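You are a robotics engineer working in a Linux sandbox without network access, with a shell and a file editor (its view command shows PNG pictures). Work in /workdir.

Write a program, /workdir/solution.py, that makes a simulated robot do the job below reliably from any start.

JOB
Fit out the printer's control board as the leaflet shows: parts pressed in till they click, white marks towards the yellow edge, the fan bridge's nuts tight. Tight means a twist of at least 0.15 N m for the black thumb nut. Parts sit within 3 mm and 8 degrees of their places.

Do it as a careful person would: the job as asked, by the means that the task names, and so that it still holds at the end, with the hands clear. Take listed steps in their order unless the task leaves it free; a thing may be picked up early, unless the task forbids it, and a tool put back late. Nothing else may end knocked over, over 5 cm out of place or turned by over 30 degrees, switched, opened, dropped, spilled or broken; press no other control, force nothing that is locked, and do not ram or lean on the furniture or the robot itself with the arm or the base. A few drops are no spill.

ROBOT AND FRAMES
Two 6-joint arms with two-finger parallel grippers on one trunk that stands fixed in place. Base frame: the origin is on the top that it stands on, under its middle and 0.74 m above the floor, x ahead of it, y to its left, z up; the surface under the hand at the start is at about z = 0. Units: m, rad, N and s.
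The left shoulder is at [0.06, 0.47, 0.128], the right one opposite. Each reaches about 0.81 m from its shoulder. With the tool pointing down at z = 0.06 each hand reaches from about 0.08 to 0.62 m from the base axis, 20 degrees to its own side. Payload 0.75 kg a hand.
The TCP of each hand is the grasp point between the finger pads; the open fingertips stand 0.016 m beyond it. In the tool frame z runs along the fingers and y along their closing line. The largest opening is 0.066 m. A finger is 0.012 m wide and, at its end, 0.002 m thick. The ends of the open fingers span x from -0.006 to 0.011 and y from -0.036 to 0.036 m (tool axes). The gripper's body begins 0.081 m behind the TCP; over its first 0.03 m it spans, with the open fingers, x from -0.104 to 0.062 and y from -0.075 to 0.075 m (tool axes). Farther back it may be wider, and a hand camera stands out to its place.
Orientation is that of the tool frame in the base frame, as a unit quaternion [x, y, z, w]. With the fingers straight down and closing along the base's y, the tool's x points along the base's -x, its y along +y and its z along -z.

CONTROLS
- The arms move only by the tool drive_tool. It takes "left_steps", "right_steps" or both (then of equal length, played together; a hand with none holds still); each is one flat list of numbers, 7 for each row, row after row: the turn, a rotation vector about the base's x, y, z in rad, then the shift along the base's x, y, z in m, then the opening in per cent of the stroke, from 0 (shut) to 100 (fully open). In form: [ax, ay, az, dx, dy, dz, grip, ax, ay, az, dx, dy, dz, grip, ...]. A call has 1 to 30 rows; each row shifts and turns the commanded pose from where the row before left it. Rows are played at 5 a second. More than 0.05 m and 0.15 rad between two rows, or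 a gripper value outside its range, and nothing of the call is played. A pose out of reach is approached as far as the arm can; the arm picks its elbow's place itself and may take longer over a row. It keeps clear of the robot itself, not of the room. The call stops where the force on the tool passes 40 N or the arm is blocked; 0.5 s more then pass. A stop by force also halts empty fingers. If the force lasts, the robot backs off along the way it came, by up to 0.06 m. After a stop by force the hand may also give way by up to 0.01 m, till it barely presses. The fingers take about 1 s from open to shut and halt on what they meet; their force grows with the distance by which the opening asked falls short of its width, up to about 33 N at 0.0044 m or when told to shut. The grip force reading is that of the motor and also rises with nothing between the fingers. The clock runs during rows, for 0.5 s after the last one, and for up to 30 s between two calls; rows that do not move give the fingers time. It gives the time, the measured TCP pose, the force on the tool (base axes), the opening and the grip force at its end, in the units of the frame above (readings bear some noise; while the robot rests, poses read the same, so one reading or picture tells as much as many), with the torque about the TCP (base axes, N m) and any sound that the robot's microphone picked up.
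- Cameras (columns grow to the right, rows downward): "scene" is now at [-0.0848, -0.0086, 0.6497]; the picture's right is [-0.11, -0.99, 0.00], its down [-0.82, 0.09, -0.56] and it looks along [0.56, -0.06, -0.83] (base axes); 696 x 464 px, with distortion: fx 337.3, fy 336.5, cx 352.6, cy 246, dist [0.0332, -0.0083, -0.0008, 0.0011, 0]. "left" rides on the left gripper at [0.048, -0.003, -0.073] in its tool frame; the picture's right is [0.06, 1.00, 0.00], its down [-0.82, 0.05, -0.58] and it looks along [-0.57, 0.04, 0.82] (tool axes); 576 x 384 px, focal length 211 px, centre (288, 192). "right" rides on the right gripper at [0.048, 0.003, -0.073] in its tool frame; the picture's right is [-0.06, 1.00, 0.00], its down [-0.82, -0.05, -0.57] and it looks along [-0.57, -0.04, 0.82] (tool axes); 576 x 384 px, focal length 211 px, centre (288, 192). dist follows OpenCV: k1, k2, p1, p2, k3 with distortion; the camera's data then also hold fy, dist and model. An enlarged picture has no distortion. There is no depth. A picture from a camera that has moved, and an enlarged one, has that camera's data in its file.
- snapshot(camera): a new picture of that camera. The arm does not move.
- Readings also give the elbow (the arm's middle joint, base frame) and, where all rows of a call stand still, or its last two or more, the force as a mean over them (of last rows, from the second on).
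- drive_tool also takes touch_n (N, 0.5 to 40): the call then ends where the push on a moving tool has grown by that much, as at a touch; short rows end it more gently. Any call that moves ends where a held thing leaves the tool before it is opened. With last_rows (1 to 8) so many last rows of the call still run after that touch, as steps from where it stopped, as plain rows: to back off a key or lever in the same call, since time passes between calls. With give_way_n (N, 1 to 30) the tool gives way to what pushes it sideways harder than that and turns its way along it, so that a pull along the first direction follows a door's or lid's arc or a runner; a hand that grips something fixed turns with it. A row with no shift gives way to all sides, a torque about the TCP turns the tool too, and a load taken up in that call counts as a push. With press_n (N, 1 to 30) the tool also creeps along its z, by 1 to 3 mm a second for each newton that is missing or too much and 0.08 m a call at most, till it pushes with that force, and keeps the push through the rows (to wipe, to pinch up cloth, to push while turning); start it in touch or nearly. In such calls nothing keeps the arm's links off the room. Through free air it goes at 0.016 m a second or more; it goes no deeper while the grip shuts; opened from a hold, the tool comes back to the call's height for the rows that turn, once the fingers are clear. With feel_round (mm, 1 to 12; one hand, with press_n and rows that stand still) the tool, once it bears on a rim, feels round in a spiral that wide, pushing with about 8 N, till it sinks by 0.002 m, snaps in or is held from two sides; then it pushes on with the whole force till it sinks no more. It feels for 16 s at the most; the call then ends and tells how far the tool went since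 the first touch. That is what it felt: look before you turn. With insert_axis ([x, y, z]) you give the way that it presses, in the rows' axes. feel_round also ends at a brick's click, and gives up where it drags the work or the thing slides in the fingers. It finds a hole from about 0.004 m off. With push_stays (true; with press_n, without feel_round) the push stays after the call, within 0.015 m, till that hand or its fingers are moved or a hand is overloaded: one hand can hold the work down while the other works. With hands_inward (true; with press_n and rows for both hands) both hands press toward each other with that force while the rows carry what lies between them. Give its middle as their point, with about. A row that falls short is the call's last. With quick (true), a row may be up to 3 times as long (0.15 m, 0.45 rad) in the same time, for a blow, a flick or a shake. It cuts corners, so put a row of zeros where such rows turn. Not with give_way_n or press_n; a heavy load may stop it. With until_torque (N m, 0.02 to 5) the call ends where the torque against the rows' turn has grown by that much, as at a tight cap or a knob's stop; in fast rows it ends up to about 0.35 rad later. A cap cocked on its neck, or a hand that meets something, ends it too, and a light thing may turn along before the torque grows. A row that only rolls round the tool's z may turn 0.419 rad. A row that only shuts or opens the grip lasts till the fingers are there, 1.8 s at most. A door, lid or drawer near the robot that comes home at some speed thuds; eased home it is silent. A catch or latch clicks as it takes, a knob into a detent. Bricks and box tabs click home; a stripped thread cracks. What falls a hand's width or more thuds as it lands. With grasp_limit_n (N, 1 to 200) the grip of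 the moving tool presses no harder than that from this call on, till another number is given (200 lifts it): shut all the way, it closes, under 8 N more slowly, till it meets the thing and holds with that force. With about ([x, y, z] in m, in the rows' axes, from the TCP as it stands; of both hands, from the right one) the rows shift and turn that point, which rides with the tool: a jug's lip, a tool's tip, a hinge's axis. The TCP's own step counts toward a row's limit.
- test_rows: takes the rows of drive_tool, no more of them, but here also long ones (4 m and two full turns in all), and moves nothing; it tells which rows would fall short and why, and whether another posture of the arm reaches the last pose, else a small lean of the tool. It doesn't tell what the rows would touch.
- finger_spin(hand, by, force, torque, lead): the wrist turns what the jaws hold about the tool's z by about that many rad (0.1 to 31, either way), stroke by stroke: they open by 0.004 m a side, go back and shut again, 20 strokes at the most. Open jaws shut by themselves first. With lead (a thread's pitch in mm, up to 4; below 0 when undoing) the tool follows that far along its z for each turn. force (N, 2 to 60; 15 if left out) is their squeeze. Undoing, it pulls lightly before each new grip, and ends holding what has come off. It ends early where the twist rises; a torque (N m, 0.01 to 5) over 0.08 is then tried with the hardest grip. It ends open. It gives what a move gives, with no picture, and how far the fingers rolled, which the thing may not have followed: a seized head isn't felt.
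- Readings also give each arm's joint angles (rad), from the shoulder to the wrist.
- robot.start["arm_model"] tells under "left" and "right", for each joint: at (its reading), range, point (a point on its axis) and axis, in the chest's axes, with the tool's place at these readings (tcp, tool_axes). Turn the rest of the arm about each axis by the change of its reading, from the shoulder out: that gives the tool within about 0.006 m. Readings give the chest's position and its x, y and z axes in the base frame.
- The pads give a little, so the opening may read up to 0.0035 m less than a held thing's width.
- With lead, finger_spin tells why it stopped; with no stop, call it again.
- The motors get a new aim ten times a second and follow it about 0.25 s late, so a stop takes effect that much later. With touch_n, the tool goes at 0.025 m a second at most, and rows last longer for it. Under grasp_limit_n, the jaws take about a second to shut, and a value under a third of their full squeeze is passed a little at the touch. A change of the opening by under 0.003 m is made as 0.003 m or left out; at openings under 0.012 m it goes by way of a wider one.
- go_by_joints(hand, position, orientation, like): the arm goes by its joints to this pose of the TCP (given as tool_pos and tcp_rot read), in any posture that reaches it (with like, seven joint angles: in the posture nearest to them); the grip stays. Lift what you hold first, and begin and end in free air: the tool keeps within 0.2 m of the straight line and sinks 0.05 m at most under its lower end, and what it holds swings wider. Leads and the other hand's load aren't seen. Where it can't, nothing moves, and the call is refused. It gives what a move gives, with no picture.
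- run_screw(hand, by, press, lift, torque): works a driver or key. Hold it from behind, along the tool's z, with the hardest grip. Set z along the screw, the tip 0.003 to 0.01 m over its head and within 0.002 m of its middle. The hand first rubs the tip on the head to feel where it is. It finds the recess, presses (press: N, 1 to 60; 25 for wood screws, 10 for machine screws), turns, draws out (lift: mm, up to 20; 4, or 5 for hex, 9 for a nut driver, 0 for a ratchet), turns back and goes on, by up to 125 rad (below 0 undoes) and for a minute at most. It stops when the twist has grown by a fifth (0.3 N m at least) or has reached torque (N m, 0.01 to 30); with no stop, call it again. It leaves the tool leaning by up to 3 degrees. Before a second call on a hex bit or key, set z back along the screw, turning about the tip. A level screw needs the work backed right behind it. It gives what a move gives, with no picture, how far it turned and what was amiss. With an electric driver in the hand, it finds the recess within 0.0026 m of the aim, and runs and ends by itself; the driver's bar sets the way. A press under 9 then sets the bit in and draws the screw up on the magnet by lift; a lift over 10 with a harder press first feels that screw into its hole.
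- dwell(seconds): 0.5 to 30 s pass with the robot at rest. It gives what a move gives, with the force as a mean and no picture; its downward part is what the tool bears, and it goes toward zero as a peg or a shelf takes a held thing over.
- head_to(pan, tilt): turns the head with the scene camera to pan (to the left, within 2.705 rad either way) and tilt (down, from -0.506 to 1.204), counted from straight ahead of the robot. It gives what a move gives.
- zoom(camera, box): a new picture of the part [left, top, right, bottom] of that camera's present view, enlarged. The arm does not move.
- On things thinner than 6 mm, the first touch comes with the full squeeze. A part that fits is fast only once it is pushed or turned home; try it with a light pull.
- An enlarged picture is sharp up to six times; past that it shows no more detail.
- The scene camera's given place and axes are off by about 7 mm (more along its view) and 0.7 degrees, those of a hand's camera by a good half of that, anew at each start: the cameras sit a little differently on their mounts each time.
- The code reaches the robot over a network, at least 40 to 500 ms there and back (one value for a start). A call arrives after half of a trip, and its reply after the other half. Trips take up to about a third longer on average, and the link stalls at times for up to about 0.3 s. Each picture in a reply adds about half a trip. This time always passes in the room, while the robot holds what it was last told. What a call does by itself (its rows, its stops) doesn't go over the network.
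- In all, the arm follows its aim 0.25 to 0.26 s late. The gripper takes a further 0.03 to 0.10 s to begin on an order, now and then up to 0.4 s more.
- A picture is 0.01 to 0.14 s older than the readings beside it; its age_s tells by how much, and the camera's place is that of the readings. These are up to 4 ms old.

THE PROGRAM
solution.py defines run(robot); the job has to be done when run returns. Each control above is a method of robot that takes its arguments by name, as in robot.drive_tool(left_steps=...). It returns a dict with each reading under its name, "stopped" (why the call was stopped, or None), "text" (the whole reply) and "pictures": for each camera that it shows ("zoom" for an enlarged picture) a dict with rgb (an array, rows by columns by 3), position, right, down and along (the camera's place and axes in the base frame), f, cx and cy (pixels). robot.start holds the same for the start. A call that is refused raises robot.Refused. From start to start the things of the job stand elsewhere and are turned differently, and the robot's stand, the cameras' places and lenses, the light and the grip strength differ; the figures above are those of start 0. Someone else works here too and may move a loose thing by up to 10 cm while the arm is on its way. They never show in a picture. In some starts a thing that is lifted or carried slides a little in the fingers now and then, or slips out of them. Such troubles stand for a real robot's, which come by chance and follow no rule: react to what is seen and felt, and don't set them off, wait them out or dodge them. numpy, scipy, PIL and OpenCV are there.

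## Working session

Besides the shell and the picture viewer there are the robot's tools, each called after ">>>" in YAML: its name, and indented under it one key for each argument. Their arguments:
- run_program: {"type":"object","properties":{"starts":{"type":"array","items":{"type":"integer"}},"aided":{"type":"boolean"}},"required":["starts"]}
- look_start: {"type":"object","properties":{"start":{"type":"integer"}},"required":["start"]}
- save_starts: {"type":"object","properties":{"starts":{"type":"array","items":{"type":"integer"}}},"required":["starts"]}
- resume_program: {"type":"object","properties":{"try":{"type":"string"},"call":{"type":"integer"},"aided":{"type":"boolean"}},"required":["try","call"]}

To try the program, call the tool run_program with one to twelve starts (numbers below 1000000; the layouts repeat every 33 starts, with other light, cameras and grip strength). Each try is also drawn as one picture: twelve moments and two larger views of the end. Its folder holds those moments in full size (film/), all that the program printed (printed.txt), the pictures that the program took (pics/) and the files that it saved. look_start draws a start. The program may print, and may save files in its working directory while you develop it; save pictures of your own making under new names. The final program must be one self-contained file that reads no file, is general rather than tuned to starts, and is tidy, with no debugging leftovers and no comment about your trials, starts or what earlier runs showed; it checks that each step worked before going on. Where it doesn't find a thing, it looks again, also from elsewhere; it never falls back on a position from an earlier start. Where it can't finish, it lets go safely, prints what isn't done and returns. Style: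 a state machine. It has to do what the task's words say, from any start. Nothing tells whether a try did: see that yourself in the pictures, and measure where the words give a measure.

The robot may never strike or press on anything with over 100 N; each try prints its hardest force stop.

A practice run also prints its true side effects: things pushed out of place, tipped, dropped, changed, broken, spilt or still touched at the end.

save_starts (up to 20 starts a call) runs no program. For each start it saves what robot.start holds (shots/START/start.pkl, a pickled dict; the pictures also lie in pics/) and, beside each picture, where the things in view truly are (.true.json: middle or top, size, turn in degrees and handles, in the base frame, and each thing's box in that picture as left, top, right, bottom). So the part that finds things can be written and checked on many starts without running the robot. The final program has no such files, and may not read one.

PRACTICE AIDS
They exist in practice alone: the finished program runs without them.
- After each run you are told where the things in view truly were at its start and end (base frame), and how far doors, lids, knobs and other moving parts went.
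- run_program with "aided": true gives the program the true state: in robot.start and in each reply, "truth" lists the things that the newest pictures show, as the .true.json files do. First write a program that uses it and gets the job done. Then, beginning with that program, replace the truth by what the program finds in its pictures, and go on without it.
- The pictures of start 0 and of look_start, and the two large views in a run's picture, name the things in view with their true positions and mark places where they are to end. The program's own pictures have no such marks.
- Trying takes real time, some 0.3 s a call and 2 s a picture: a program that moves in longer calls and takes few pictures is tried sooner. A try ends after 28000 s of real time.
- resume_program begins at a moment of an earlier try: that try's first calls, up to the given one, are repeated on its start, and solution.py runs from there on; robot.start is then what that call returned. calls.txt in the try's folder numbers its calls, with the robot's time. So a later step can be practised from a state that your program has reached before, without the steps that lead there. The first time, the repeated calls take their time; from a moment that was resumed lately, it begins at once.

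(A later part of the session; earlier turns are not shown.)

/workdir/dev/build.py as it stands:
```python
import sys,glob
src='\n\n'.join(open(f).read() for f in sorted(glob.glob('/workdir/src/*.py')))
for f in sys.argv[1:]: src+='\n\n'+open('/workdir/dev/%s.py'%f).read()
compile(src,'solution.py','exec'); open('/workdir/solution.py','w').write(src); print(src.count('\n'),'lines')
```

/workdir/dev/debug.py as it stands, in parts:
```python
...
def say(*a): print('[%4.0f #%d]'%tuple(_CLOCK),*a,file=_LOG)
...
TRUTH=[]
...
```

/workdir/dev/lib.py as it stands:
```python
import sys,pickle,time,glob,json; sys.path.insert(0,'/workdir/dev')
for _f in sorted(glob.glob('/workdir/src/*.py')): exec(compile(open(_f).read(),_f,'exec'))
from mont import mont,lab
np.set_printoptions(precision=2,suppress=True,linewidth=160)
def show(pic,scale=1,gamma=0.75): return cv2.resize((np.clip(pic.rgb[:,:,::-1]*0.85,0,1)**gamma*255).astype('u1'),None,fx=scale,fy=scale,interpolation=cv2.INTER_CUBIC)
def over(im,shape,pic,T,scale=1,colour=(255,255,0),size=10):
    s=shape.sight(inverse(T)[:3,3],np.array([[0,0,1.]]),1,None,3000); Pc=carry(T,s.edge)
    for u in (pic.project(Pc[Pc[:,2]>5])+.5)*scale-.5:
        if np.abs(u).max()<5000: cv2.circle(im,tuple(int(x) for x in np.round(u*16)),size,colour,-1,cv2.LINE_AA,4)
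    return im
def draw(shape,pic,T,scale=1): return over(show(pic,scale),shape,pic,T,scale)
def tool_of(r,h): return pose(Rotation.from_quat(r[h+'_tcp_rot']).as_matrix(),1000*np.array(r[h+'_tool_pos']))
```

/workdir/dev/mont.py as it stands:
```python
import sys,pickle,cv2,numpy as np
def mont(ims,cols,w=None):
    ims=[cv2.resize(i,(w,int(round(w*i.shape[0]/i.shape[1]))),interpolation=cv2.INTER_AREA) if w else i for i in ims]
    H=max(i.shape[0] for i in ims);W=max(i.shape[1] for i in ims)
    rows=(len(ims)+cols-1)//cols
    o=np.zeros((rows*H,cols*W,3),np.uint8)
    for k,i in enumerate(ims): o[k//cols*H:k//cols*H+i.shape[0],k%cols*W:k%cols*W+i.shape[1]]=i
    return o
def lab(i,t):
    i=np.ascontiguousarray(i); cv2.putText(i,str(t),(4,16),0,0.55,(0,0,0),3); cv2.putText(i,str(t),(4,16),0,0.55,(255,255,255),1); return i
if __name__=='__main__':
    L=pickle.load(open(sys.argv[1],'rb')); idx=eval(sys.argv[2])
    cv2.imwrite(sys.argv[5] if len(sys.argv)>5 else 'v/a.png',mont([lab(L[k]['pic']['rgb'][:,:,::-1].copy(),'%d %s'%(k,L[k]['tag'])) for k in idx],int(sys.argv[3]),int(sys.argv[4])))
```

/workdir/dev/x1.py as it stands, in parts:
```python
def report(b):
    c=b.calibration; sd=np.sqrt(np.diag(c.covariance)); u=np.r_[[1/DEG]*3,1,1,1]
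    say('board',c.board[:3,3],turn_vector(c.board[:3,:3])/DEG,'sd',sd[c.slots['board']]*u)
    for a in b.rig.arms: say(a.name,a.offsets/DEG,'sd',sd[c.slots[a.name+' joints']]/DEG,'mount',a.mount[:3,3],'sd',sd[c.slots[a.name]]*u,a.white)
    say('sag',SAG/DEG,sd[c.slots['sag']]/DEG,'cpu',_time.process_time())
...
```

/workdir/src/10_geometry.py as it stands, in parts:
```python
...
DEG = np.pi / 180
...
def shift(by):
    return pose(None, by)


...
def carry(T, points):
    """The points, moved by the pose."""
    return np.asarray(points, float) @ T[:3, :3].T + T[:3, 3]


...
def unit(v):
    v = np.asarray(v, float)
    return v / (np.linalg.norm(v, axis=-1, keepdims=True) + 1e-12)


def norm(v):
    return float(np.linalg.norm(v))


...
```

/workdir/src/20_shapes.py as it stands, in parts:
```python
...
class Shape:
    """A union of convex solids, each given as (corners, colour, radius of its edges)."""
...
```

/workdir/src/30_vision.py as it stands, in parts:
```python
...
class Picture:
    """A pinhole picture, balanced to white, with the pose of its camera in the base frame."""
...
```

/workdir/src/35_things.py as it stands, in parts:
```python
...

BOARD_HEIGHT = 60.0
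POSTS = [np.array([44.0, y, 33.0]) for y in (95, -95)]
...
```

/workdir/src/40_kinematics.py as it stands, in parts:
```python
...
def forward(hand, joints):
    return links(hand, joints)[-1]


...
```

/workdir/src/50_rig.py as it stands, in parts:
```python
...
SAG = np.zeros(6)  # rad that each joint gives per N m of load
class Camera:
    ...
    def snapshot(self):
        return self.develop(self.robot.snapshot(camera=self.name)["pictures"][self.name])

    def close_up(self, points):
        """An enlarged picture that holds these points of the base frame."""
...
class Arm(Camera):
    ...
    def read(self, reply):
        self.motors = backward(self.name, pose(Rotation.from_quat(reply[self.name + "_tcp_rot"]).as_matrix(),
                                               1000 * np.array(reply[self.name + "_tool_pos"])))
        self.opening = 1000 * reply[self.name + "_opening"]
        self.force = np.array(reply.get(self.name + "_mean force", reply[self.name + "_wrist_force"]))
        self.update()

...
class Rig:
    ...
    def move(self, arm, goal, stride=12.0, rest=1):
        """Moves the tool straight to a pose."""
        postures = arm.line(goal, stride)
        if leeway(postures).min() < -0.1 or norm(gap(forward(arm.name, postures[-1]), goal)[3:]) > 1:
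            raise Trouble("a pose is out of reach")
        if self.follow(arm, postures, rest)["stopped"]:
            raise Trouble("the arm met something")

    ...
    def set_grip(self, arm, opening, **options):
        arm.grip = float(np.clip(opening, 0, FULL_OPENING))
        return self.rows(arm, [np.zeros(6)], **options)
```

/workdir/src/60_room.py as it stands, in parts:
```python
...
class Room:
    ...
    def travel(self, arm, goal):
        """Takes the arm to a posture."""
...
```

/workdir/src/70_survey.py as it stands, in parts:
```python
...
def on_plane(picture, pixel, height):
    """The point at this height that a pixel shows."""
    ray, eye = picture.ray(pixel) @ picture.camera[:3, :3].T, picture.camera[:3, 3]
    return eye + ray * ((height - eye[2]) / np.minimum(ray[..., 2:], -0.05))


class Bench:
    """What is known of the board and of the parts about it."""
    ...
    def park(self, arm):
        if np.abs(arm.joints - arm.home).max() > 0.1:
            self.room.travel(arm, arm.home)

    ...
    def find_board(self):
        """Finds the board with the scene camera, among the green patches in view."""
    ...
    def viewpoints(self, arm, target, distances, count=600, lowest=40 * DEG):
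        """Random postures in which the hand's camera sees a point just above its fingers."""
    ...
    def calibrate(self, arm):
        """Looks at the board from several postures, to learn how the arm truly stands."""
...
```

View /workdir/start0/pics/000_scene.png

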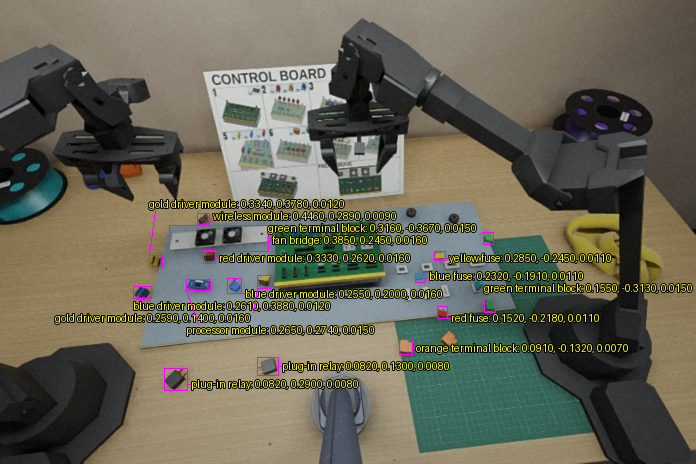

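```bash
cd /workdir && sed -n 60,125p dev/models.py; cat shots/0/pics/*scene.true.json 2>/dev/null | python3 -c "
import sys,json
d=json.load(sys.stdin)
for t in (d if isinstance(d,list) else d.get('things',d)): print(t)
" | cut -c1-220; ls shots/0 shots/0/pics
```

```text
    for y in(p['f1'],p['f2'],p['f3']): S.append(cb(p['fX'],y,p['fL'],p['fW'],p['fH'],'black'))
    for y,w in((p['t1'],p['gW']),(p['t2'],p['gW']),(p['t3'],p['oW']),(p['t4'],p['oW'])): S.append(cb(p['tX'],y,p['tD'],w,p['tH'],'black'))
    for s in(-1,1): S+=[column(p['kX'],s*p['kY'],p['kR'],(0,p['kH']),'metal',6),column(p['kX'],s*p['kY'],p['uR'],(p['kH'],p['uH']),'metal',16)]
    return S
# parts: board-aligned (mark to -x), z=0 at the seat
DP=dict(px=21.6,py=15.6,h=2.5,t=1.6,hx=20.3,hy=2.5,row=12.7,pin=0.64,pl=6,s0=-4.3,s1=10,sy=12,sh=17,fin=2,base=6,m0=-9.8,m1=-6.3,my=9,mh=0.6,pitch=2.54)
def driver(p,c='blue'):
    top=p['h']+p['t']
    S=[block(p['px'],p['py'],(p['h'],top),c,0.3),block((p['s0'],p['s1']),p['sy'],(top,p['base']),c),block((p['m0'],p['m1']),p['my'],(top,top+p['mh']),'white')]
    for k in range(4): S.append(block((p['s0'],p['s1']),about((k-1.5)*(p['sy']-p['fin'])/3,p['fin']),(p['base'],p['sh']),c))
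    for s in(-1,1):
        S.append(block(p['hx'],about(s*p['row']/2,p['hy']),(0,p['h']),'black'))
        for k in range(8): S.append(block(about((k-3.5)*p['pitch'],p['pin']),about(s*p['row']/2,p['pin']),(-p['pl'],0),'gold'))
    return S
def module(p,n,c):
    top=p['h']+p['t']
    S=[block(p['px'],p['py'],(p['h'],top),c,0.3),block((p['m0'],p['m1']),p['my'],(top,top+p['mh']),'white')]
    for s in(-1,1):
        S.append(block(about(s*p['row']/2,p['hx']),p['hy'],(0,p['h']),'black'))
        for k in range(n): S.append(block(about(s*p['row']/2,p['pin']),about((k-(n-1)/2)*p['pitch'],p['pin']),(-p['pl'],0),'gold'))
    return S,top
PP=dict(px=20.6,py=44,h=2.5,t=1.6,hx=2.5,hy=40.6,row=15.24,pin=0.64,pl=6,m0=-7.5,m1=-4,my=16,mh=2,pitch=2.54,cx=10,cy=10,ch=1.5,c0=0,ux=8,u0=15,u1=22.5,uh=3,qx=8,qy=3,q0=-13,qh=1.5)
def proc(p):
    S,top=module(p,16,'blue')
    return S+[block(p['cx'],about(p['c0'],p['cy']),(top,top+p['ch']),'black'),block(p['ux'],(p['u0'],p['u1']),(top,top+p['uh']),'metal',0.3),block(p['qx'],about(p['q0'],p['qy']),(top,top+p['qh']),'metal',0.5)]
WP=dict(px=20.6,py=26,h=2.5,t=1.6,hx=2.5,hy=22.9,row=15.24,pin=0.64,pl=6,m0=-7.5,m1=-4,my=16,mh=2.5,pitch=2.54,cx=10,cy=11,ch=2.2,c0=0)
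def wifi(p):
    S,top=module(p,9,'purple')
    return S+[block(about(p['c0'],p['cx']),p['cy'],(top,top+p['ch']),'metal',0.3)]
RP=dict(x=16,y=22,h=24,bx=6.3,by=0.8,row=12,bl=8)
def relay(p): return [block(p['x'],p['y'],(0,p['h']),'black',0.9)]+[block(p['bx'],about(s*p['row']/2,p['by']),(-p['bl'],0),'gold') for s in(-1,1)]
FP=dict(x=18.4,y=4.4,h=10.5,cx=19,cy=5,ch=12.3,bx=5.2,by=0.7,row=9.3,bl=6.5)
def fuse(p,c='blue'): return [block(p['x'],p['y'],(0,p['h']),c,0.5),block(p['cx'],p['cy'],(p['h'],p['ch']),c,0.4)]+[block(about(s*p['row']/2,p['bx']),p['by'],(-p['bl'],0),'metal') for s in(-1,1)]
GP=dict(x=13,y=15,h=15,px=8,py=11,pl=7.5,p0=0,m0=-6.3,m1=-4,my=12,mh=0.6,sx=1,sp=7.6,sr=2.2)
OP=dict(GP,y=22.6,py=19,my=19)
def term(p,c='green'):
    n=2 if c=='green' else 3
    return [block(p['x'],p['y'],(0,p['h']),c,0.6),block(about(p['p0'],p['px']),p['py'],(-p['pl'],0),c,0.5),block((p['m0'],p['m1']),p['my'],(p['h'],p['h']+p['mh']),'white')]+[column(p['sx'],(k-(n-1)/2)*p['sp'],p['sr'],(p['h']-.1,p['h']+0.1),'metal',10) for k in range(n)]
FLIP=pose(turn(np.pi*Z))
KINDS={'driver':(driver,DP),'processor':(lambda p,c:proc(p),PP),'wireless':(lambda p,c:wifi(p),WP),'relay':(lambda p,c:relay(p),RP),'fuse':(fuse,FP),'green':(term,GP),'orange':(term,OP)}
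def kind_of(name):
    w=name.split()
    if 'driver' in w or 'fuse' in w: return w[1],{'yellow':'gold'}.get(w[0],w[0])
    return {'processor':('processor','blue'),'wireless':('wireless','purple'),'plug-in':('relay','black'),'green':('green','green'),'orange':('orange','orange')}[w[0]]
def blob(P,shape,colour,near,margin=16):
    W,B=P.window(near,shape.radius+margin,2.0)
    m=cv2.GaussianBlur(Cues(W).sharp[COLOURS.index(colour)],(0,0),1.5)>0.1
    n,lb,st,ce=cv2.connectedComponentsWithStats(m.astype('u1'))
    if n<2: return near
    k=1+np.argmax(st[1:,4]*np.exp(-((ce[1:]-W.centre)**2).sum(1)/2/20**2))
    return B[:3,:3]@W.ray(ce[k])*norm(near)
def locate(P,shape,colour,near,sym,keep=10):
    near=blob(P,shape,colour,near)
    M=Matcher(P,shape,near); fits=[]
    for T in M.recognise(sym,keep=keep):
        sp=doubt(0.16,1.5,T,0.04*norm(near))
        T=M.search(T,shape.middle,sp,(2.0,1.2,1.2,0.7),100)
        fits.append(M.refine(T,shape.middle,sp,most=400))
    fits.sort(key=lambda f:-f.score)
    out=[]
    for f in fits[:2]:
        for S in ([np.eye(4),FLIP] if len(sym)==1 else [np.eye(4)]):
            out.append(M.track(f.pose@S,doubt(0.07,1.0,f.pose,0.03*norm(near)),tries=1))
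    return sorted(out+fits[:1],key=lambda f:-f.score)
{'name': 'fan bridge', 'centre': [0.385, 0.245, 0.016], 'size': [0.216, 0.046, 0.015], 'yaw': -90.0, 'tilt': 0, 'foot_top_z': [0.008, 0.023], 'box': [169, 225, 268, 251]}
{'name': 'blue driver module', 'centre': [0.255, 0.2, 0.016], 'size': [0.016, 0.022, 0.023], 'yaw': -123.0, 'tilt': 96, 'foot_top_z': [0.007, 0.024], 'box': [227, 278, 241, 293]}
{'name': 'blue driver module', 'centre': [0.261, 0.388, 0.012], 'size': [0.016, 0.022, 0.023], 'yaw': 67.0, 'tilt': 180, 'foot_top_z': [0.0, 0.023], 'box': [133, 286, 151, 298]}
{'name': 'gold driver module', 'centre': [0.259, 0.14, 0.016], 'size': [0.016, 0.022, 0.023], 'yaw': -19.0, 'tilt': 96, 'foot_top_z': [0.007, 0.024], 'box': [257, 275, 271, 288]}
{'name': 'gold driver module', 'centre': [0.334, 0.378, 0.012], 'size': [0.016, 0.022, 0.023], 'yaw': 90.0, 'tilt': 125, 'foot_top_z': [-0.001, 0.025], 'box': [149, 255, 162, 267]}
{'name': 'red driver module', 'centre': [0.333, 0.262, 0.016], 'size': [0.016, 0.022, 0.023], 'yaw': 0.0, 'tilt': 96, 'foot_top_z': [0.007, 0.024], 'box': [203, 250, 215, 263]}
{'name': 'processor module', 'centre': [0.265, 0.274, 0.015], 'size': [0.044, 0.021, 0.013], 'yaw': 78.0, 'tilt': 0, 'foot_top_z': [0.008, 0.021], 'box': [186, 279, 210, 290]}
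{'name': 'wireless module', 'centre': [0.446, 0.289, 0.009], 'size': [0.026, 0.021, 0.013], 'yaw': 135.0, 'tilt': 74, 'foot_top_z': [-0.002, 0.021], 'box': [197, 213, 209, 224]}
{'name': 'plug-in relay', 'centre': [0.082, 0.29, 0.008], 'size': [0.022, 0.016, 0.032], 'yaw': -135.0, 'tilt': 90, 'foot_top_z': [0.0, 0.016], 'box': [164, 368, 187, 390]}
{'name': 'plug-in relay', 'centre': [0.082, 0.13, 0.008], 'size': [0.022, 0.016, 0.032], 'yaw': 13.0, 'tilt': 90, 'foot_top_z': [0.0, 0.016], 'box': [257, 357, 278, 375]}
{'name': 'red fuse', 'centre': [0.152, -0.218, 0.011], 'size': [0.005, 0.019, 0.019], 'yaw': 135.0, 'tilt': 90, 'foot_top_z': [0.008, 0.013], 'box': [437, 306, 447, 318]}
{'name': 'blue fuse', 'centre': [0.232, -0.191, 0.011], 'size': [0.005, 0.019, 0.019], 'yaw': -176.0, 'tilt': 90, 'foot_top_z': [0.008, 0.013], 'box': [415, 273, 425, 282]}
{'name': 'yellow fuse', 'centre': [0.285, -0.245, 0.011], 'size': [0.005, 0.019, 0.019], 'yaw': -3.0, 'tilt': 90, 'foot_top_z': [0.008, 0.013], 'box': [434, 251, 445, 260]}
{'name': 'green terminal block', 'centre': [0.316, -0.367, 0.015], 'size': [0.015, 0.013, 0.023], 'yaw': -116.0, 'tilt': 90, 'foot_top_z': [0.008, 0.021], 'box': [483, 232, 493, 244]}
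{'name': 'green terminal block', 'centre': [0.155, -0.313, 0.015], 'size': [0.015, 0.013, 0.023], 'yaw': -96.0, 'tilt': 90, 'foot_top_z': [0.008, 0.021], 'box': [484, 299, 495, 312]}
{'name': 'orange terminal block', 'centre': [0.091, -0.132, 0.007], 'size': [0.023, 0.013, 0.023], 'yaw': 165.0, 'tilt': 90, 'foot_top_z': [0.0, 0.013], 'box': [399, 339, 412, 354]}
shots/0:
pics
start.pkl

shots/0/pics:
000_left.json
000_left.png
000_left.true.json
000_right.json
000_right.png
000_right.true.json
000_scene.json
000_scene.png
000_scene.true.json
```

```bash
cd /workdir && python3 -c "
import pickle
L=pickle.load(open('runs/007_start0/log.pkl','rb'))
print([(k,l['cam'],l['tag']) for k,l in enumerate(L)])
"
```

```text
[(0, 'scene', 'scene'), (1, 'scene', 'board'), (2, 'right', 'board'), (3, 'right', 'board'), (4, 'right', 'board'), (5, 'right', 'board'), (6, 'right', 'board'), (7, 'right', 'board'), (8, 'right', 'board'), (9, 'right', 'board'), (10, 'right', 'board'), (11, 'right', 'board'), (12, 'right', 'board'), (13, 'right', 'board'), (14, 'right', 'board'), (15, 'right', 'board'), (16, 'right', 'board'), (17, 'right', 'board'), (18, 'right', 'board'), (19, 'right', 'board'), (20, 'right', 'board'), (21, 'right', 'board'), (22, 'left', 'board'), (23, 'left', 'board'), (24, 'left', 'board'), (25, 'left', 'board'), (26, 'left', 'board'), (27, 'left', 'board'), (28, 'left', 'board'), (29, 'left', 'board'), (30, 'left', 'board'), (31, 'left', 'board'), (32, 'left', 'board'), (33, 'left', 'board'), (34, 'left', 'board'), (35, 'left', 'board'), (36, 'left', 'board'), (37, 'left', 'board'), (38, 'left', 'board'), (39, 'left', 'board'), (40, 'left', 'board'), (41, 'left', 'board'), (42, 'left', 'drv_blue'), (43, 'left', 'drv_blue'), (44, 'left', 'drv_blue'), (45, 'left', 'drv_blue'),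 (46, 'left', 'drv_up'), (47, 'left', 'drv_up'), (48, 'left', 'drv_up'), (49, 'left', 'drv_up'), (50, 'left', 'drv_red'), (51, 'left', 'drv_red'), (52, 'left', 'drv_red'), (53, 'left', 'drv_red'), (54, 'left', 'proc'), (55, 'left', 'proc'), (56, 'left', 'proc'), (57, 'left', 'proc'), (58, 'left', 'wifi'), (59, 'left', 'wifi'), (60, 'left', 'wifi'), (61, 'left', 'wifi'), (62, 'left', 'relay'), (63, 'left', 'relay'), (64, 'left', 'relay'), (65, 'left', 'relay'), (66, 'left', 'bridge'), (67, 'left', 'bridge'), (68, 'left', 'bridge'), (69, 'left', 'bridge'), (70, 'right', 'fuse'), (71, 'right', 'fuse'), (72, 'right', 'fuse'), (73, 'right', 'fuse'), (74, 'right', 'green'), (75, 'right', 'green'), (76, 'right', 'green'), (77, 'right', 'green'), (78, 'right', 'orange'), (79, 'right', 'orange'), (80, 'right', 'orange'), (81, 'right', 'orange')]
```

```bash
cd /workdir && mkdir -p v && python3 dev/mont.py runs/007_start0/log.pkl "[66,67,68,69,2,22]" 2 640 v/a.png; ls runs; python3 - <<'E'
import json
d=json.load(open('/workdir/shots/0/pics/000_scene.true.json'))
print(type(d), d.keys() if isinstance(d,dict) else '')
E
```

```text
002_start1
004_start0
005_start0
006_start0
007_start0
008_start1
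008_start10
008_start14
008_start2
008_start3
008_start5
009_start0
010_start0
010_start66
011_start0
012_start0
012_start10
<class 'dict'> dict_keys(['time_s', 'things'])
```

View /workdir/v/a.png

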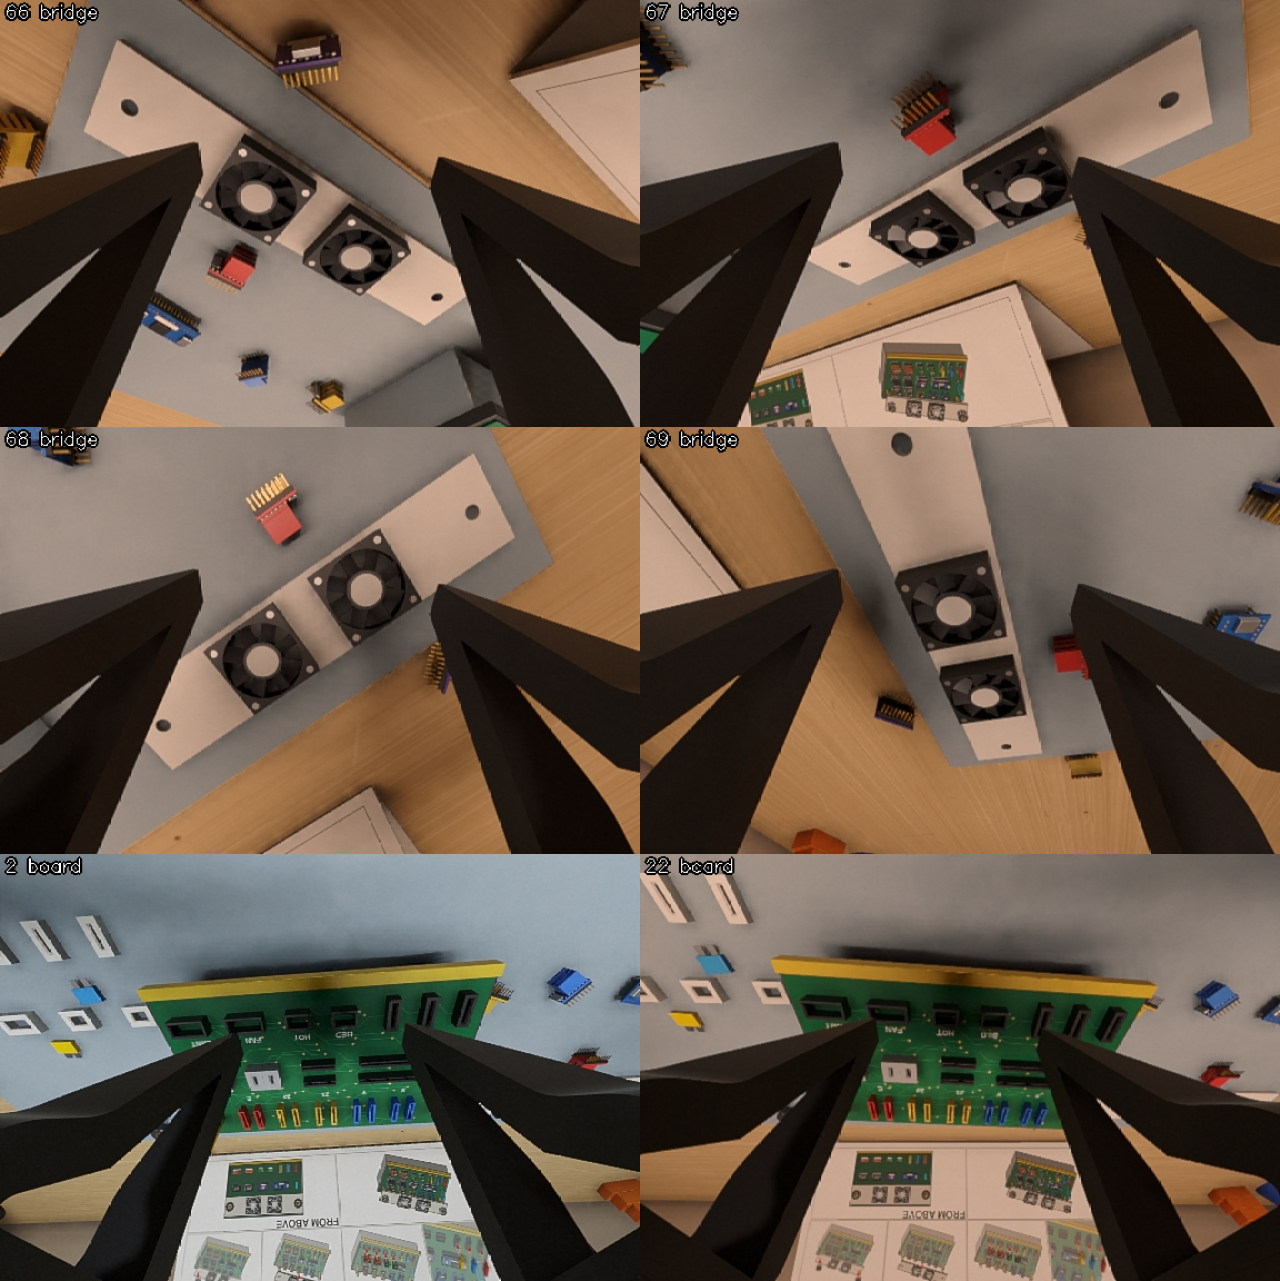

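```bash
cd /workdir && cat >> dev/debug.py <<'E'
# state saving for resumed runs
def _known():
    out={}
    for k,v in globals().items():
        for n,o in (v.items() if isinstance(v,dict) else enumerate(v) if isinstance(v,list) else [(None,v)]):
            if k.startswith('_'): continue
            if isinstance(o,(Kind,Shape)): out[(k,n)]=o
            if isinstance(o,Kind):
                for j,g in enumerate(o.grips): out[(k,n,j)]=g
    for k,v in globals().items():
        if isinstance(v,type) and v.__module__==Shape.__module__ : out[('class',k)]=v
    return out
def save(b,tag):
    known={id(o):k for k,o in _known().items()}; rb=(b.bench if hasattr(b,'bench') else b).rig.robot; known[id(rb)]='robot'
    class Pk(_pickle.Pickler):
        def persistent_id(self,o): return known.get(id(o))
        def reducer_override(self,o):
            if isinstance(o,Picture): return (type(o),(o.rgb[:1,:1],o.focal,o.centre,o.camera),{'size':o.size})
            return NotImplemented
    with open('state_%s.pkl'%tag,'wb') as f: Pk(f).dump((b,SAG,list(_CLOCK),list(TRUTH)))
    say('saved',tag)
def load(robot,path):
    known=_known(); known['robot']=robot
    class Up(_pickle.Unpickler):
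        def persistent_load(self,k): return known[k]
    b,sag,clock,truth=Up(open('/workdir/runs/'+path,'rb')).load(); SAG[:]=sag; _CLOCK[:]=clock; TRUTH[:]=truth
    return b
_PICS=open('pics.pkl','wb')
def keep(P,tag,**k): _pickle.dump(dict(tag=tag,n=P.number,cam=P.cam,white=P.white,focal=P.focal,centre=P.centre,camera=P.camera,rgb=np.clip(P.rgb*P.white+0.5,0,255).astype('u1'),**k),_PICS); _PICS.flush()
def begin(robot):
    b=Bench(robot); rig=b.rig
    for a in rig.arms: rig.move(a,shift([-20,0,30])@a.tool,40)
    for a in rig.arms: b.park(a)
    b.find_board()
    for a in rig.arms: b.calibrate(a)
    report(b); save(b,'cal'); return b
E
cat >> dev/lib.py <<'E'
def stream(path):
    out=[]
    with open(path,'rb') as f:
        while True:
            try: out.append(pickle.load(f))
            except EOFError: return out
def pics(run):
    out=stream('/workdir/runs/%s/pics.pkl'%run)
    for d in out: d['P']=Picture(d['rgb'].astype('f')/np.asarray(d['white'],'f'),d['focal'],d['centre'],d['camera'])
    return out
E
sed -i 's/^BOARD_HEIGHT = 60.0/BOARD_HEIGHT = 63.0/' src/35_things.py
cat > dev/x2.py <<'E'
def views(b,arm,target,half,tag,n,dist=(130,170),lowest=25):
    used=[]
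    for k in range(n):
        ps=b.viewpoints(arm,np.array(target,float),dist,2500,lowest*DEG)
        if not len(ps): say('no view',tag); return
        eyes=unit((forward(arm.name,ps)@arm.mount)[:,:3,3]-target)
        merit=(np.min([np.linalg.norm(eyes-u,axis=1) for u in used],0) if used else eyes[:,2])-0.08*np.abs(ps-arm.joints).max(1)
        j=np.argmax(merit); used.append(eyes[j]); b.room.travel(arm,ps[j])
        keep(arm.close_up(target+half*np.array(list(itertools.product((-1,1),(-1,1),(-.5,.5))))),tag,board=b.board,target=target)
def run(robot):
    b=begin(robot); rig=b.rig; L,R=rig.arms; sc=rig.scene
    P=sc.snapshot(); keep(P,'scene',board=b.board)
    rig.set_grip(R,66)
    views(b,R,carry(b.board,(-92,-304,-35)),24,'stick',5)
    for px in ((411,212),(454,218)):
        p=on_plane(P,px,18); say('nut',p); views(b,R,p,24,'nut',4)
    views(b,R,carry(b.board,(-60,-220,-52)),80,'holders',3,(170,220))
    views(b,R,carry(b.board,(44,-95,35)),16,'post',2)
    views(b,R,carry(b.board,(0,-120,-30)),70,'supply',2,(200,260),15)
    b.park(R); rig.set_grip(L,66)
    views(b,L,np.array([385,245,16.]),100,'bridge',5,(170,220))
    views(b,L,np.array([385,245,16.]),45,'bridge',2,(150,170),15)
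    views(b,L,carry(b.board,(0,92,8)),16,'sticksocket',2)
    views(b,L,carry(b.board,(44,32,8)),25,'driversocket',2)
    b.park(L)
E
python3 dev/build.py debug x2
```

```text
1440 lines
```

>>> run_program:
  starts: [0]
  aided: true

```text
start 0: the program crashed; ended at 104 s after 43 calls; force stops 0; side effects: none; picture: runs/013_start0/film.png
truly, at the start (base frame, m): fan bridge middle [0.385, 0.245, 0.016], turned -90.0 degrees; blue driver module middle [0.255, 0.2, 0.016], turned -123.0 degrees; blue driver module middle [0.261, 0.388, 0.012], turned 67.0 degrees; gold driver module middle [0.259, 0.14, 0.016], turned -19.0 degrees; gold driver module middle [0.334, 0.378, 0.012], turned 90.0 degrees; red driver module middle [0.333, 0.262, 0.016], turned 0.0 degrees; processor module middle [0.265, 0.274, 0.015], turned 78.0 degrees; wireless module middle [0.446, 0.289, 0.009], turned 135.0 degrees; plug-in relay middle [0.082, 0.29, 0.008], turned -135.0 degrees; plug-in relay middle [0.082, 0.13, 0.008], turned 13.0 degrees; red fuse middle [0.152, -0.218, 0.011], turned 135.0 degrees; blue fuse middle [0.232, -0.191, 0.011], turned -176.0 degrees; yellow fuse middle [0.285, -0.245, 0.011], turned -3.0 degrees; green terminal block middle [0.316, -0.367, 0.015], turned -116.0 degrees; green terminal block middle [0.155, -0.313, 0.015], turned -96.0 degrees; orange terminal block middle [0.091, -0.132, 0.007], turned 165.0 degrees
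truly, at the end (base frame, m): fan bridge middle [0.385, 0.245, 0.016], turned -90.0 degrees; blue driver module middle [0.255, 0.2, 0.016], turned -123.0 degrees; blue driver module middle [0.261, 0.388, 0.012], turned 67.0 degrees; gold driver module middle [0.259, 0.14, 0.016], turned -19.0 degrees; gold driver module middle [0.334, 0.378, 0.012], turned 90.0 degrees; red driver module middle [0.333, 0.262, 0.016], turned 0.0 degrees; processor module middle [0.265, 0.274, 0.015], turned 78.0 degrees; wireless module middle [0.446, 0.289, 0.009], turned 135.0 degrees; plug-in relay middle [0.082, 0.29, 0.008], turned -135.0 degrees; plug-in relay middle [0.082, 0.13, 0.008], turned 13.0 degrees; red fuse middle [0.152, -0.218, 0.011], turned 135.0 degrees; blue fuse middle [0.232, -0.191, 0.011], turned -176.0 degrees; yellow fuse middle [0.285, -0.245, 0.011], turned -3.0 degrees; green terminal block middle [0.316, -0.367, 0.015], turned -116.0 degrees; green terminal block middle [0.155, -0.313, 0.015], turned -96.0 degrees; orange terminal block middle [0.091, -0.132, 0.007], turned 165.0 degrees
Traceback (most recent call last):
  File "solution.py", line 1426, in run
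    b=begin(robot); rig=b.rig; L,R=rig.arms; sc=rig.scene
  File "solution.py", line 1413, in begin
    report(b); save(b,'cal'); return b
    ^^^^^^
NameError: name 'report' is not defined. Did you mean: 'repr'?
```

>>> run_program:
  starts: [0]
  aided: true

```text
start 0: the program ran to its end; ended at 268 s after 107 calls; force stops 0; side effects: none; picture: runs/014_start0/film.png
truly, at the start (base frame, m): fan bridge middle [0.385, 0.245, 0.016], turned -90.0 degrees; blue driver module middle [0.255, 0.2, 0.016], turned -123.0 degrees; blue driver module middle [0.261, 0.388, 0.012], turned 67.0 degrees; gold driver module middle [0.259, 0.14, 0.016], turned -19.0 degrees; gold driver module middle [0.334, 0.378, 0.012], turned 90.0 degrees; red driver module middle [0.333, 0.262, 0.016], turned 0.0 degrees; processor module middle [0.265, 0.274, 0.015], turned 78.0 degrees; wireless module middle [0.446, 0.289, 0.009], turned 135.0 degrees; plug-in relay middle [0.082, 0.29, 0.008], turned -135.0 degrees; plug-in relay middle [0.082, 0.13, 0.008], turned 13.0 degrees; red fuse middle [0.152, -0.218, 0.011], turned 135.0 degrees; blue fuse middle [0.232, -0.191, 0.011], turned -176.0 degrees; yellow fuse middle [0.285, -0.245, 0.011], turned -3.0 degrees; green terminal block middle [0.316, -0.367, 0.015], turned -116.0 degrees; green terminal block middle [0.155, -0.313, 0.015], turned -96.0 degrees; orange terminal block middle [0.091, -0.132, 0.007], turned 165.0 degrees
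truly, at the end (base frame, m): fan bridge middle [0.385, 0.245, 0.016], turned -90.0 degrees; blue driver module middle [0.255, 0.2, 0.016], turned -123.0 degrees; blue driver module middle [0.261, 0.388, 0.012], turned 67.0 degrees; gold driver module middle [0.259, 0.14, 0.016], turned -19.0 degrees; gold driver module middle [0.334, 0.378, 0.012], turned 90.0 degrees; red driver module middle [0.333, 0.262, 0.016], turned 0.0 degrees; processor module middle [0.265, 0.274, 0.015], turned 78.0 degrees; wireless module middle [0.446, 0.289, 0.009], turned 135.0 degrees; plug-in relay middle [0.082, 0.29, 0.008], turned -135.0 degrees; plug-in relay middle [0.082, 0.13, 0.008], turned 13.0 degrees; red fuse middle [0.152, -0.218, 0.011], turned 135.0 degrees; blue fuse middle [0.232, -0.191, 0.011], turned -176.0 degrees; yellow fuse middle [0.285, -0.245, 0.011], turned -3.0 degrees; green terminal block middle [0.316, -0.367, 0.015], turned -116.0 degrees; green terminal block middle [0.155, -0.313, 0.015], turned -96.0 degrees; orange terminal block middle [0.091, -0.132, 0.007], turned 165.0 degrees
```

```bash
cd /workdir && grep -v track runs/014_start0/log.txt | cut -c1-250 | tail; python3 - <<'E'
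exec(open('dev/lib.py').read())
L=pics('014_start0')
cv2.imwrite('v/a.png',mont([lab(d['rgb'][:,:,::-1].copy(),'%d %s'%(k,d['tag'])) for k,d in enumerate(L) if 1<=k<=16],4,400))
cv2.imwrite('v/b.png',mont([lab(d['rgb'][:,:,::-1].copy(),'%d %s'%(k,d['tag'])) for k,d in enumerate(L) if k>16],4,400))
E
```

```text
[ 103 #43] board [292.02   0.3   61.91] [ 0.03  0.2  -0.38] sd [0.05 0.07 0.05 0.54 0.28 0.54]
[ 103 #43] left [-1.74  0.8  -0.24  3.83 -2.14  0.88] sd [0.06 0.08 0.46 0.08 0.1  0.28] mount [ 46.82  -2.23 -70.03] sd [0.07 0.16 0.22 0.24 0.15 0.17] [246.53 191.08 159.38]
[ 103 #43] right [ 0.65  0.59  0.   -1.46 -1.34  1.31] sd [0.06 0.11 0.47 0.09 0.11 0.28] mount [ 48.19   2.14 -68.72] sd [0.07 0.17 0.22 0.26 0.15 0.17] [255.03 250.7  243.58]
[ 103 #43] saved cal
[ 131 #55] nut [ 407.34 -207.55   18.  ]
[ 149 #63] nut [ 377.63 -305.37   18.  ]
[ 263 #106] no view driversocket
```

View /workdir/v/a.png

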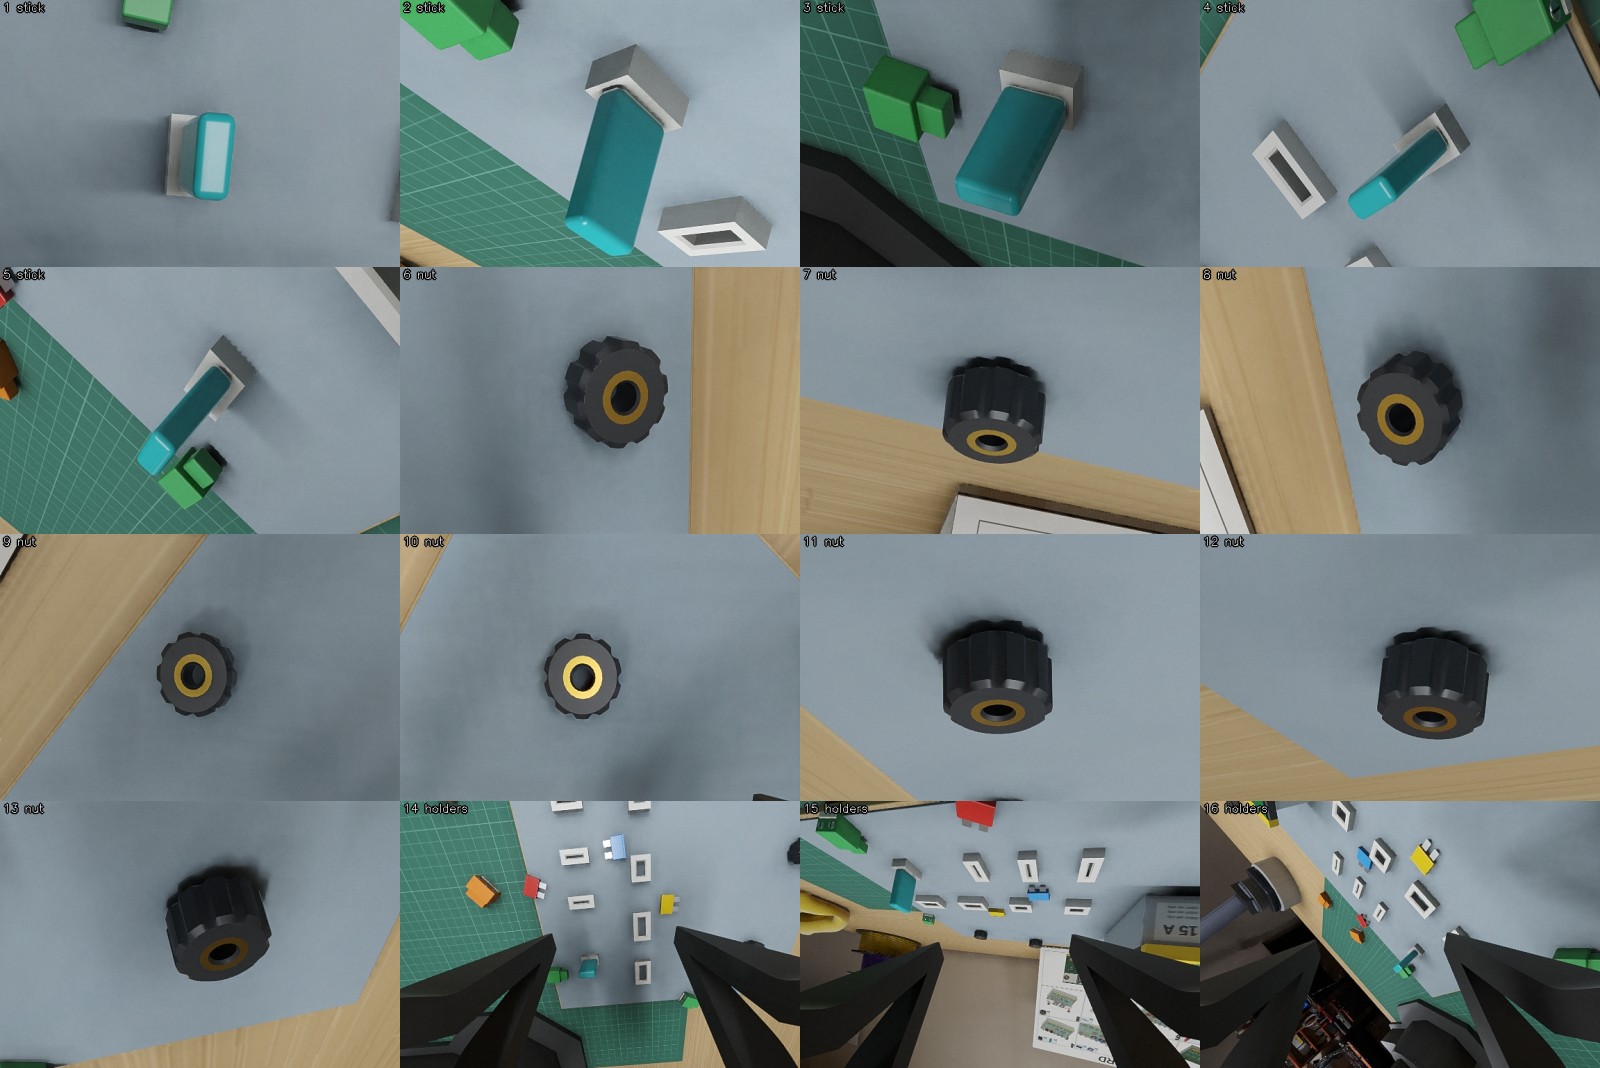

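View /workdir/v/b.png

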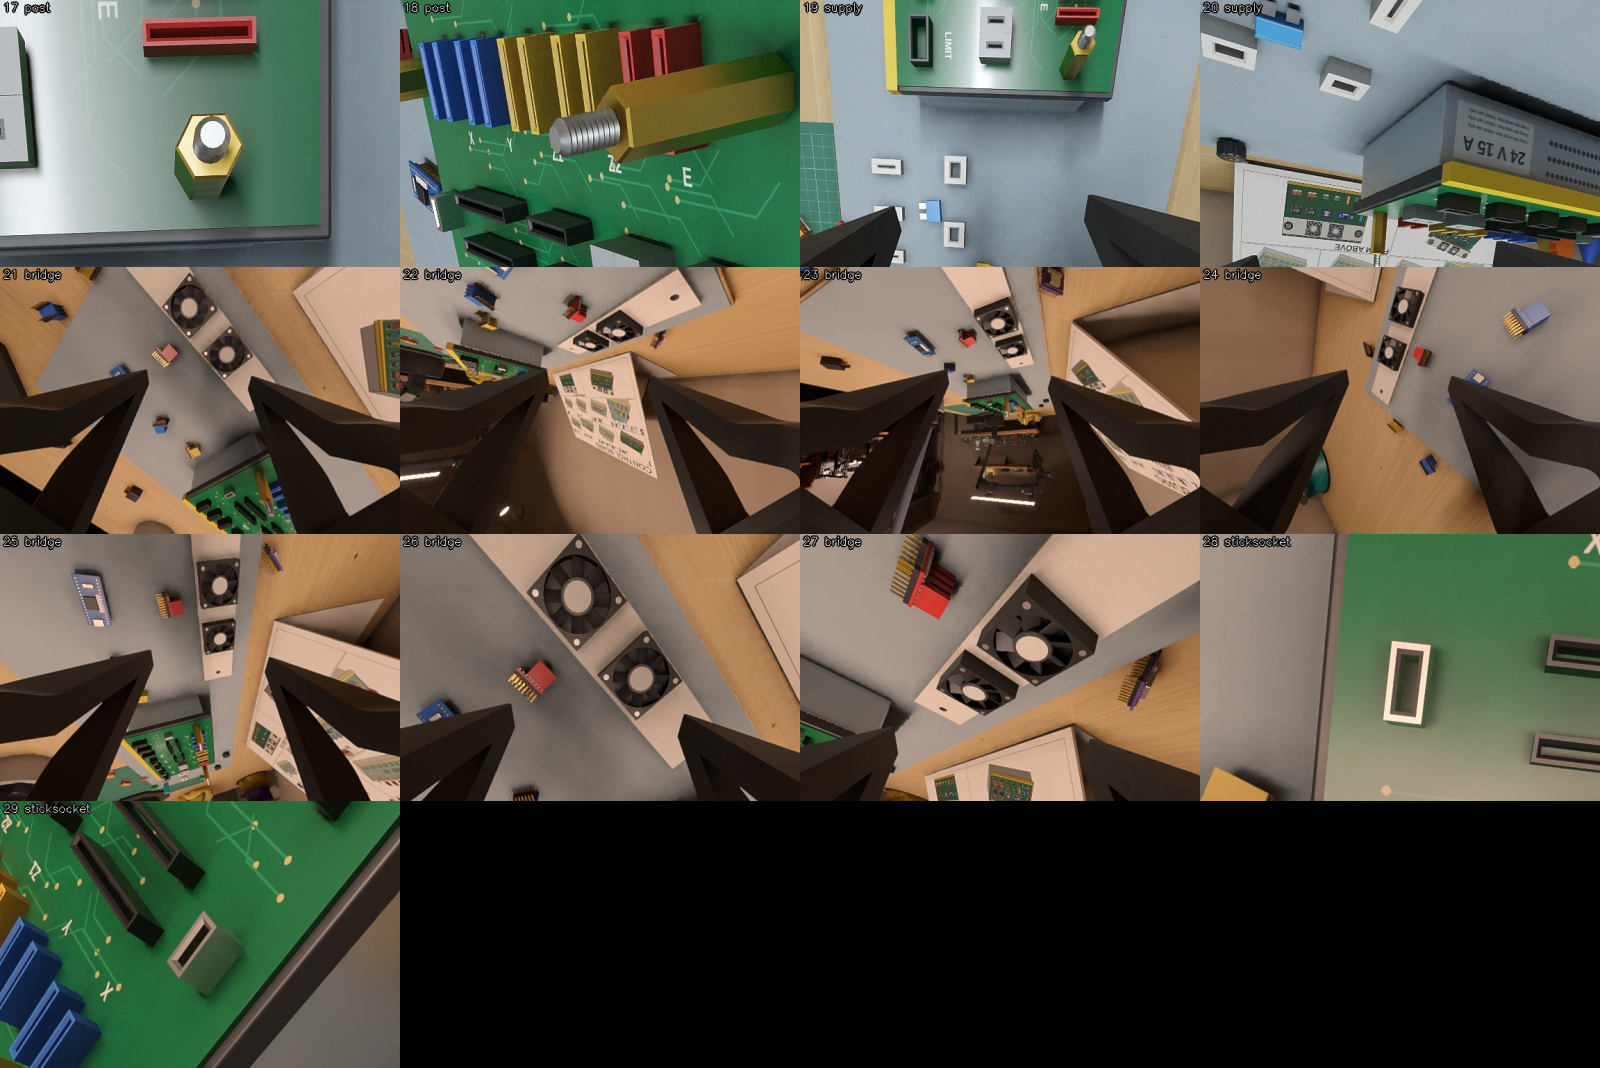

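```bash
cd /workdir && sed -n 1,45p dev/models.py; cat dev/fitparts2.py
```

```text
import sys,pickle,time,glob; sys.path.insert(0,'/workdir/dev')
for _f in ('10_geometry','20_shapes','30_vision','35_things','40_kinematics'): exec(compile(open('/workdir/src/%s.py'%_f).read(),_f,'exec'))
from mont import mont,lab
np.set_printoptions(precision=2,suppress=True,linewidth=160)
def draw(shape,pic,T,scale=1,hidden=()):
    im=cv2.resize(np.clip(pic.rgb[:,:,::-1]*200,0,255).astype('u1'),None,fx=scale,fy=scale,interpolation=cv2.INTER_CUBIC)
    s=shape.sight(inverse(T)[:3,3],np.array([[0,0,1.]]),1,None,3000); Pc=carry(T,s.edge)
    for u in (pic.project(Pc[Pc[:,2]>5])+.5)*scale-.5:
        if np.abs(u).max()<5000: cv2.circle(im,tuple(int(x) for x in np.round(u*16)),10,(255,255,0),-1,cv2.LINE_AA,4)
    return im
def bundle(build,par,free,pics,Ts,spacing,rad=2.5,its=4,verbose=True,hid=None):
    for it in range(its):
        m=Shape(build(par),spacing); c=m.middle; dP=[]
        for nme in free:
            q=dict(par); q[nme]+=0.01; V=np.vstack([v[0] for v in build(q)])
            dP.append((V[m.ends[:,0]]*(1-m.share)+V[m.ends[:,1]]*m.share-m.points)/0.01)
        dP=np.array(dP); rows=[]
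        for i,(pic,T) in enumerate(zip(pics,Ts)):
            M=Matcher.__new__(Matcher); M.picture=pic; M.shape=m; M.hidden=hid[i] if hid else (); M.large=m.radius>60
            s=M.sight(T,1,3000); n,e,g=M.edge_offsets(T,s,rad); J=M.jacobian(T,s.edge,n,c)
            rows.append((J,np.einsum('pnk,nk->np',dP[:,s.index],J[:,3:]),e,np.clip((g-1.5)/5,0,1)*(s.edge_weight/spacing)**2))
        xs=[np.zeros(6) for _ in pics]; y=np.zeros(len(free))
        for _ in range(6):
            H=np.eye(len(free))*3; b=np.zeros(len(free)); keep=[]; res=[]
            for (J,K,e,w0),x in zip(rows,xs):
                r=e-J@x-K@y; w=w0/(1+(r/(0.2*rad+0.1))**2); res+=list(r[w0>.5])
                A=np.linalg.inv((J.T*w)@J+np.diag([100,100,100,.01,.01,.01])); B=(J.T*w)@K; ja=(J.T*w)@e
                H+=(K.T*w)@K-B.T@A@B; b+=(K.T*w)@e-B.T@A@ja; keep.append((A,B,ja))
            y=np.linalg.solve(H,b); xs=[A@(ja-B@y) for A,B,ja in keep]
        Ts=[T@nudge(x,c) for T,x in zip(Ts,xs)]; par=dict(par)
        for nme,v in zip(free,y): par[nme]+=v
    if verbose:
        sd=np.sqrt(np.diag(np.linalg.inv(H)))
        print('median |res| px %.2f'%np.median(np.abs(res))); print(', '.join('%s=%.2f'%(n,par[n])+('?' if s>0.15 else '') for n,s in zip(free,sd)))
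    return par,Ts
def whites(start):
    """rough white per camera from the mat in the start pictures"""
    st=pickle.load(open('/workdir/shots/%d/start.pkl'%start,'rb')); out={}
    import json
    br=[t for c in('scene','left') for t in json.load(open('/workdir/shots/%d/pics/000_%s.true.json'%(start,c)))['things'] if 'driver' in t['name'] or 'fuse' in t['name'] or 'term' in t['name'] or 'module' in t['name']]
    pts=np.array([t['centre'] for t in br if t['foot_top_z'][0]>0.006])*1000; pts[:,2]=8
    pts=(pts[:,None]+np.array([[20,0,0],[-20,0,0],[0,20,0],[0,-20,0]])).reshape(-1,3)
    for c,p in st['pictures'].items():
        P=Picture.of(p,1); q=carry(inverse(P.camera),pts); u=P.project(q[P.shows(q)]).astype(int)
        v=cv2.blur(P.rgb,(3,3))[u[:,1],u[:,0]]; v=v[v.sum(1)>200]
exec(open('/workdir/dev/models.py').read())
import os
O=pickle.load(open('v/parts.pkl','rb'))
par=pickle.load(open('v/par.pkl','rb')) if os.path.exists('v/par.pkl') else {k:dict(v[1]) for k,v in KINDS.items()}
FIX={'driver':['pitch','row','pin'],'processor':['pitch','row','pin'],'wireless':['pitch','row','pin'],'relay':['y'],'fuse':['cx','by'],'green':['y'],'orange':['y']}
for kind in sys.argv[1:] or KINDS:
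    os_=[o for o in O if o['kind']==kind and o['e']>0.42 and (o['true'] is None or abs(o['true']-o['tilt'])<10)]
    pics=[Picture(o['pic'][0].astype('f'),*o['pic'][1:]) for o in os_]; Ts=[o['T'] for o in os_]
    b=lambda p:KINDS[kind][0](p,os_[0]['col'])
    p=dict(KINDS[kind][1]); p.update(par[kind]); free=[k for k in p if k not in FIX[kind]]
    print(kind,len(os_))
    for rad in(6,4,2.5): p,Ts=bundle(b,p,free,pics,Ts,0.5,rad=rad,its=3,verbose=rad<3)
    par[kind]=p; sh=Shape(b(p),0.8); ims=[]
    for o,P,T in zip(os_,pics,Ts):
        o['T']=T
        W,B=P.window(carry(T,sh.middle),sh.radius*1.05,150/sh.radius)
        ims.append(lab(draw(sh,W,inverse(B)@T),'%d/%d'%(o['st'],o['k'])))
    cv2.imwrite('v/fit_%s.png'%kind,mont(ims[::max(1,len(ims)//12)][:12],4))
pickle.dump(par,open('v/par.pkl','wb')); pickle.dump(O,open('v/parts.pkl','wb'))
```

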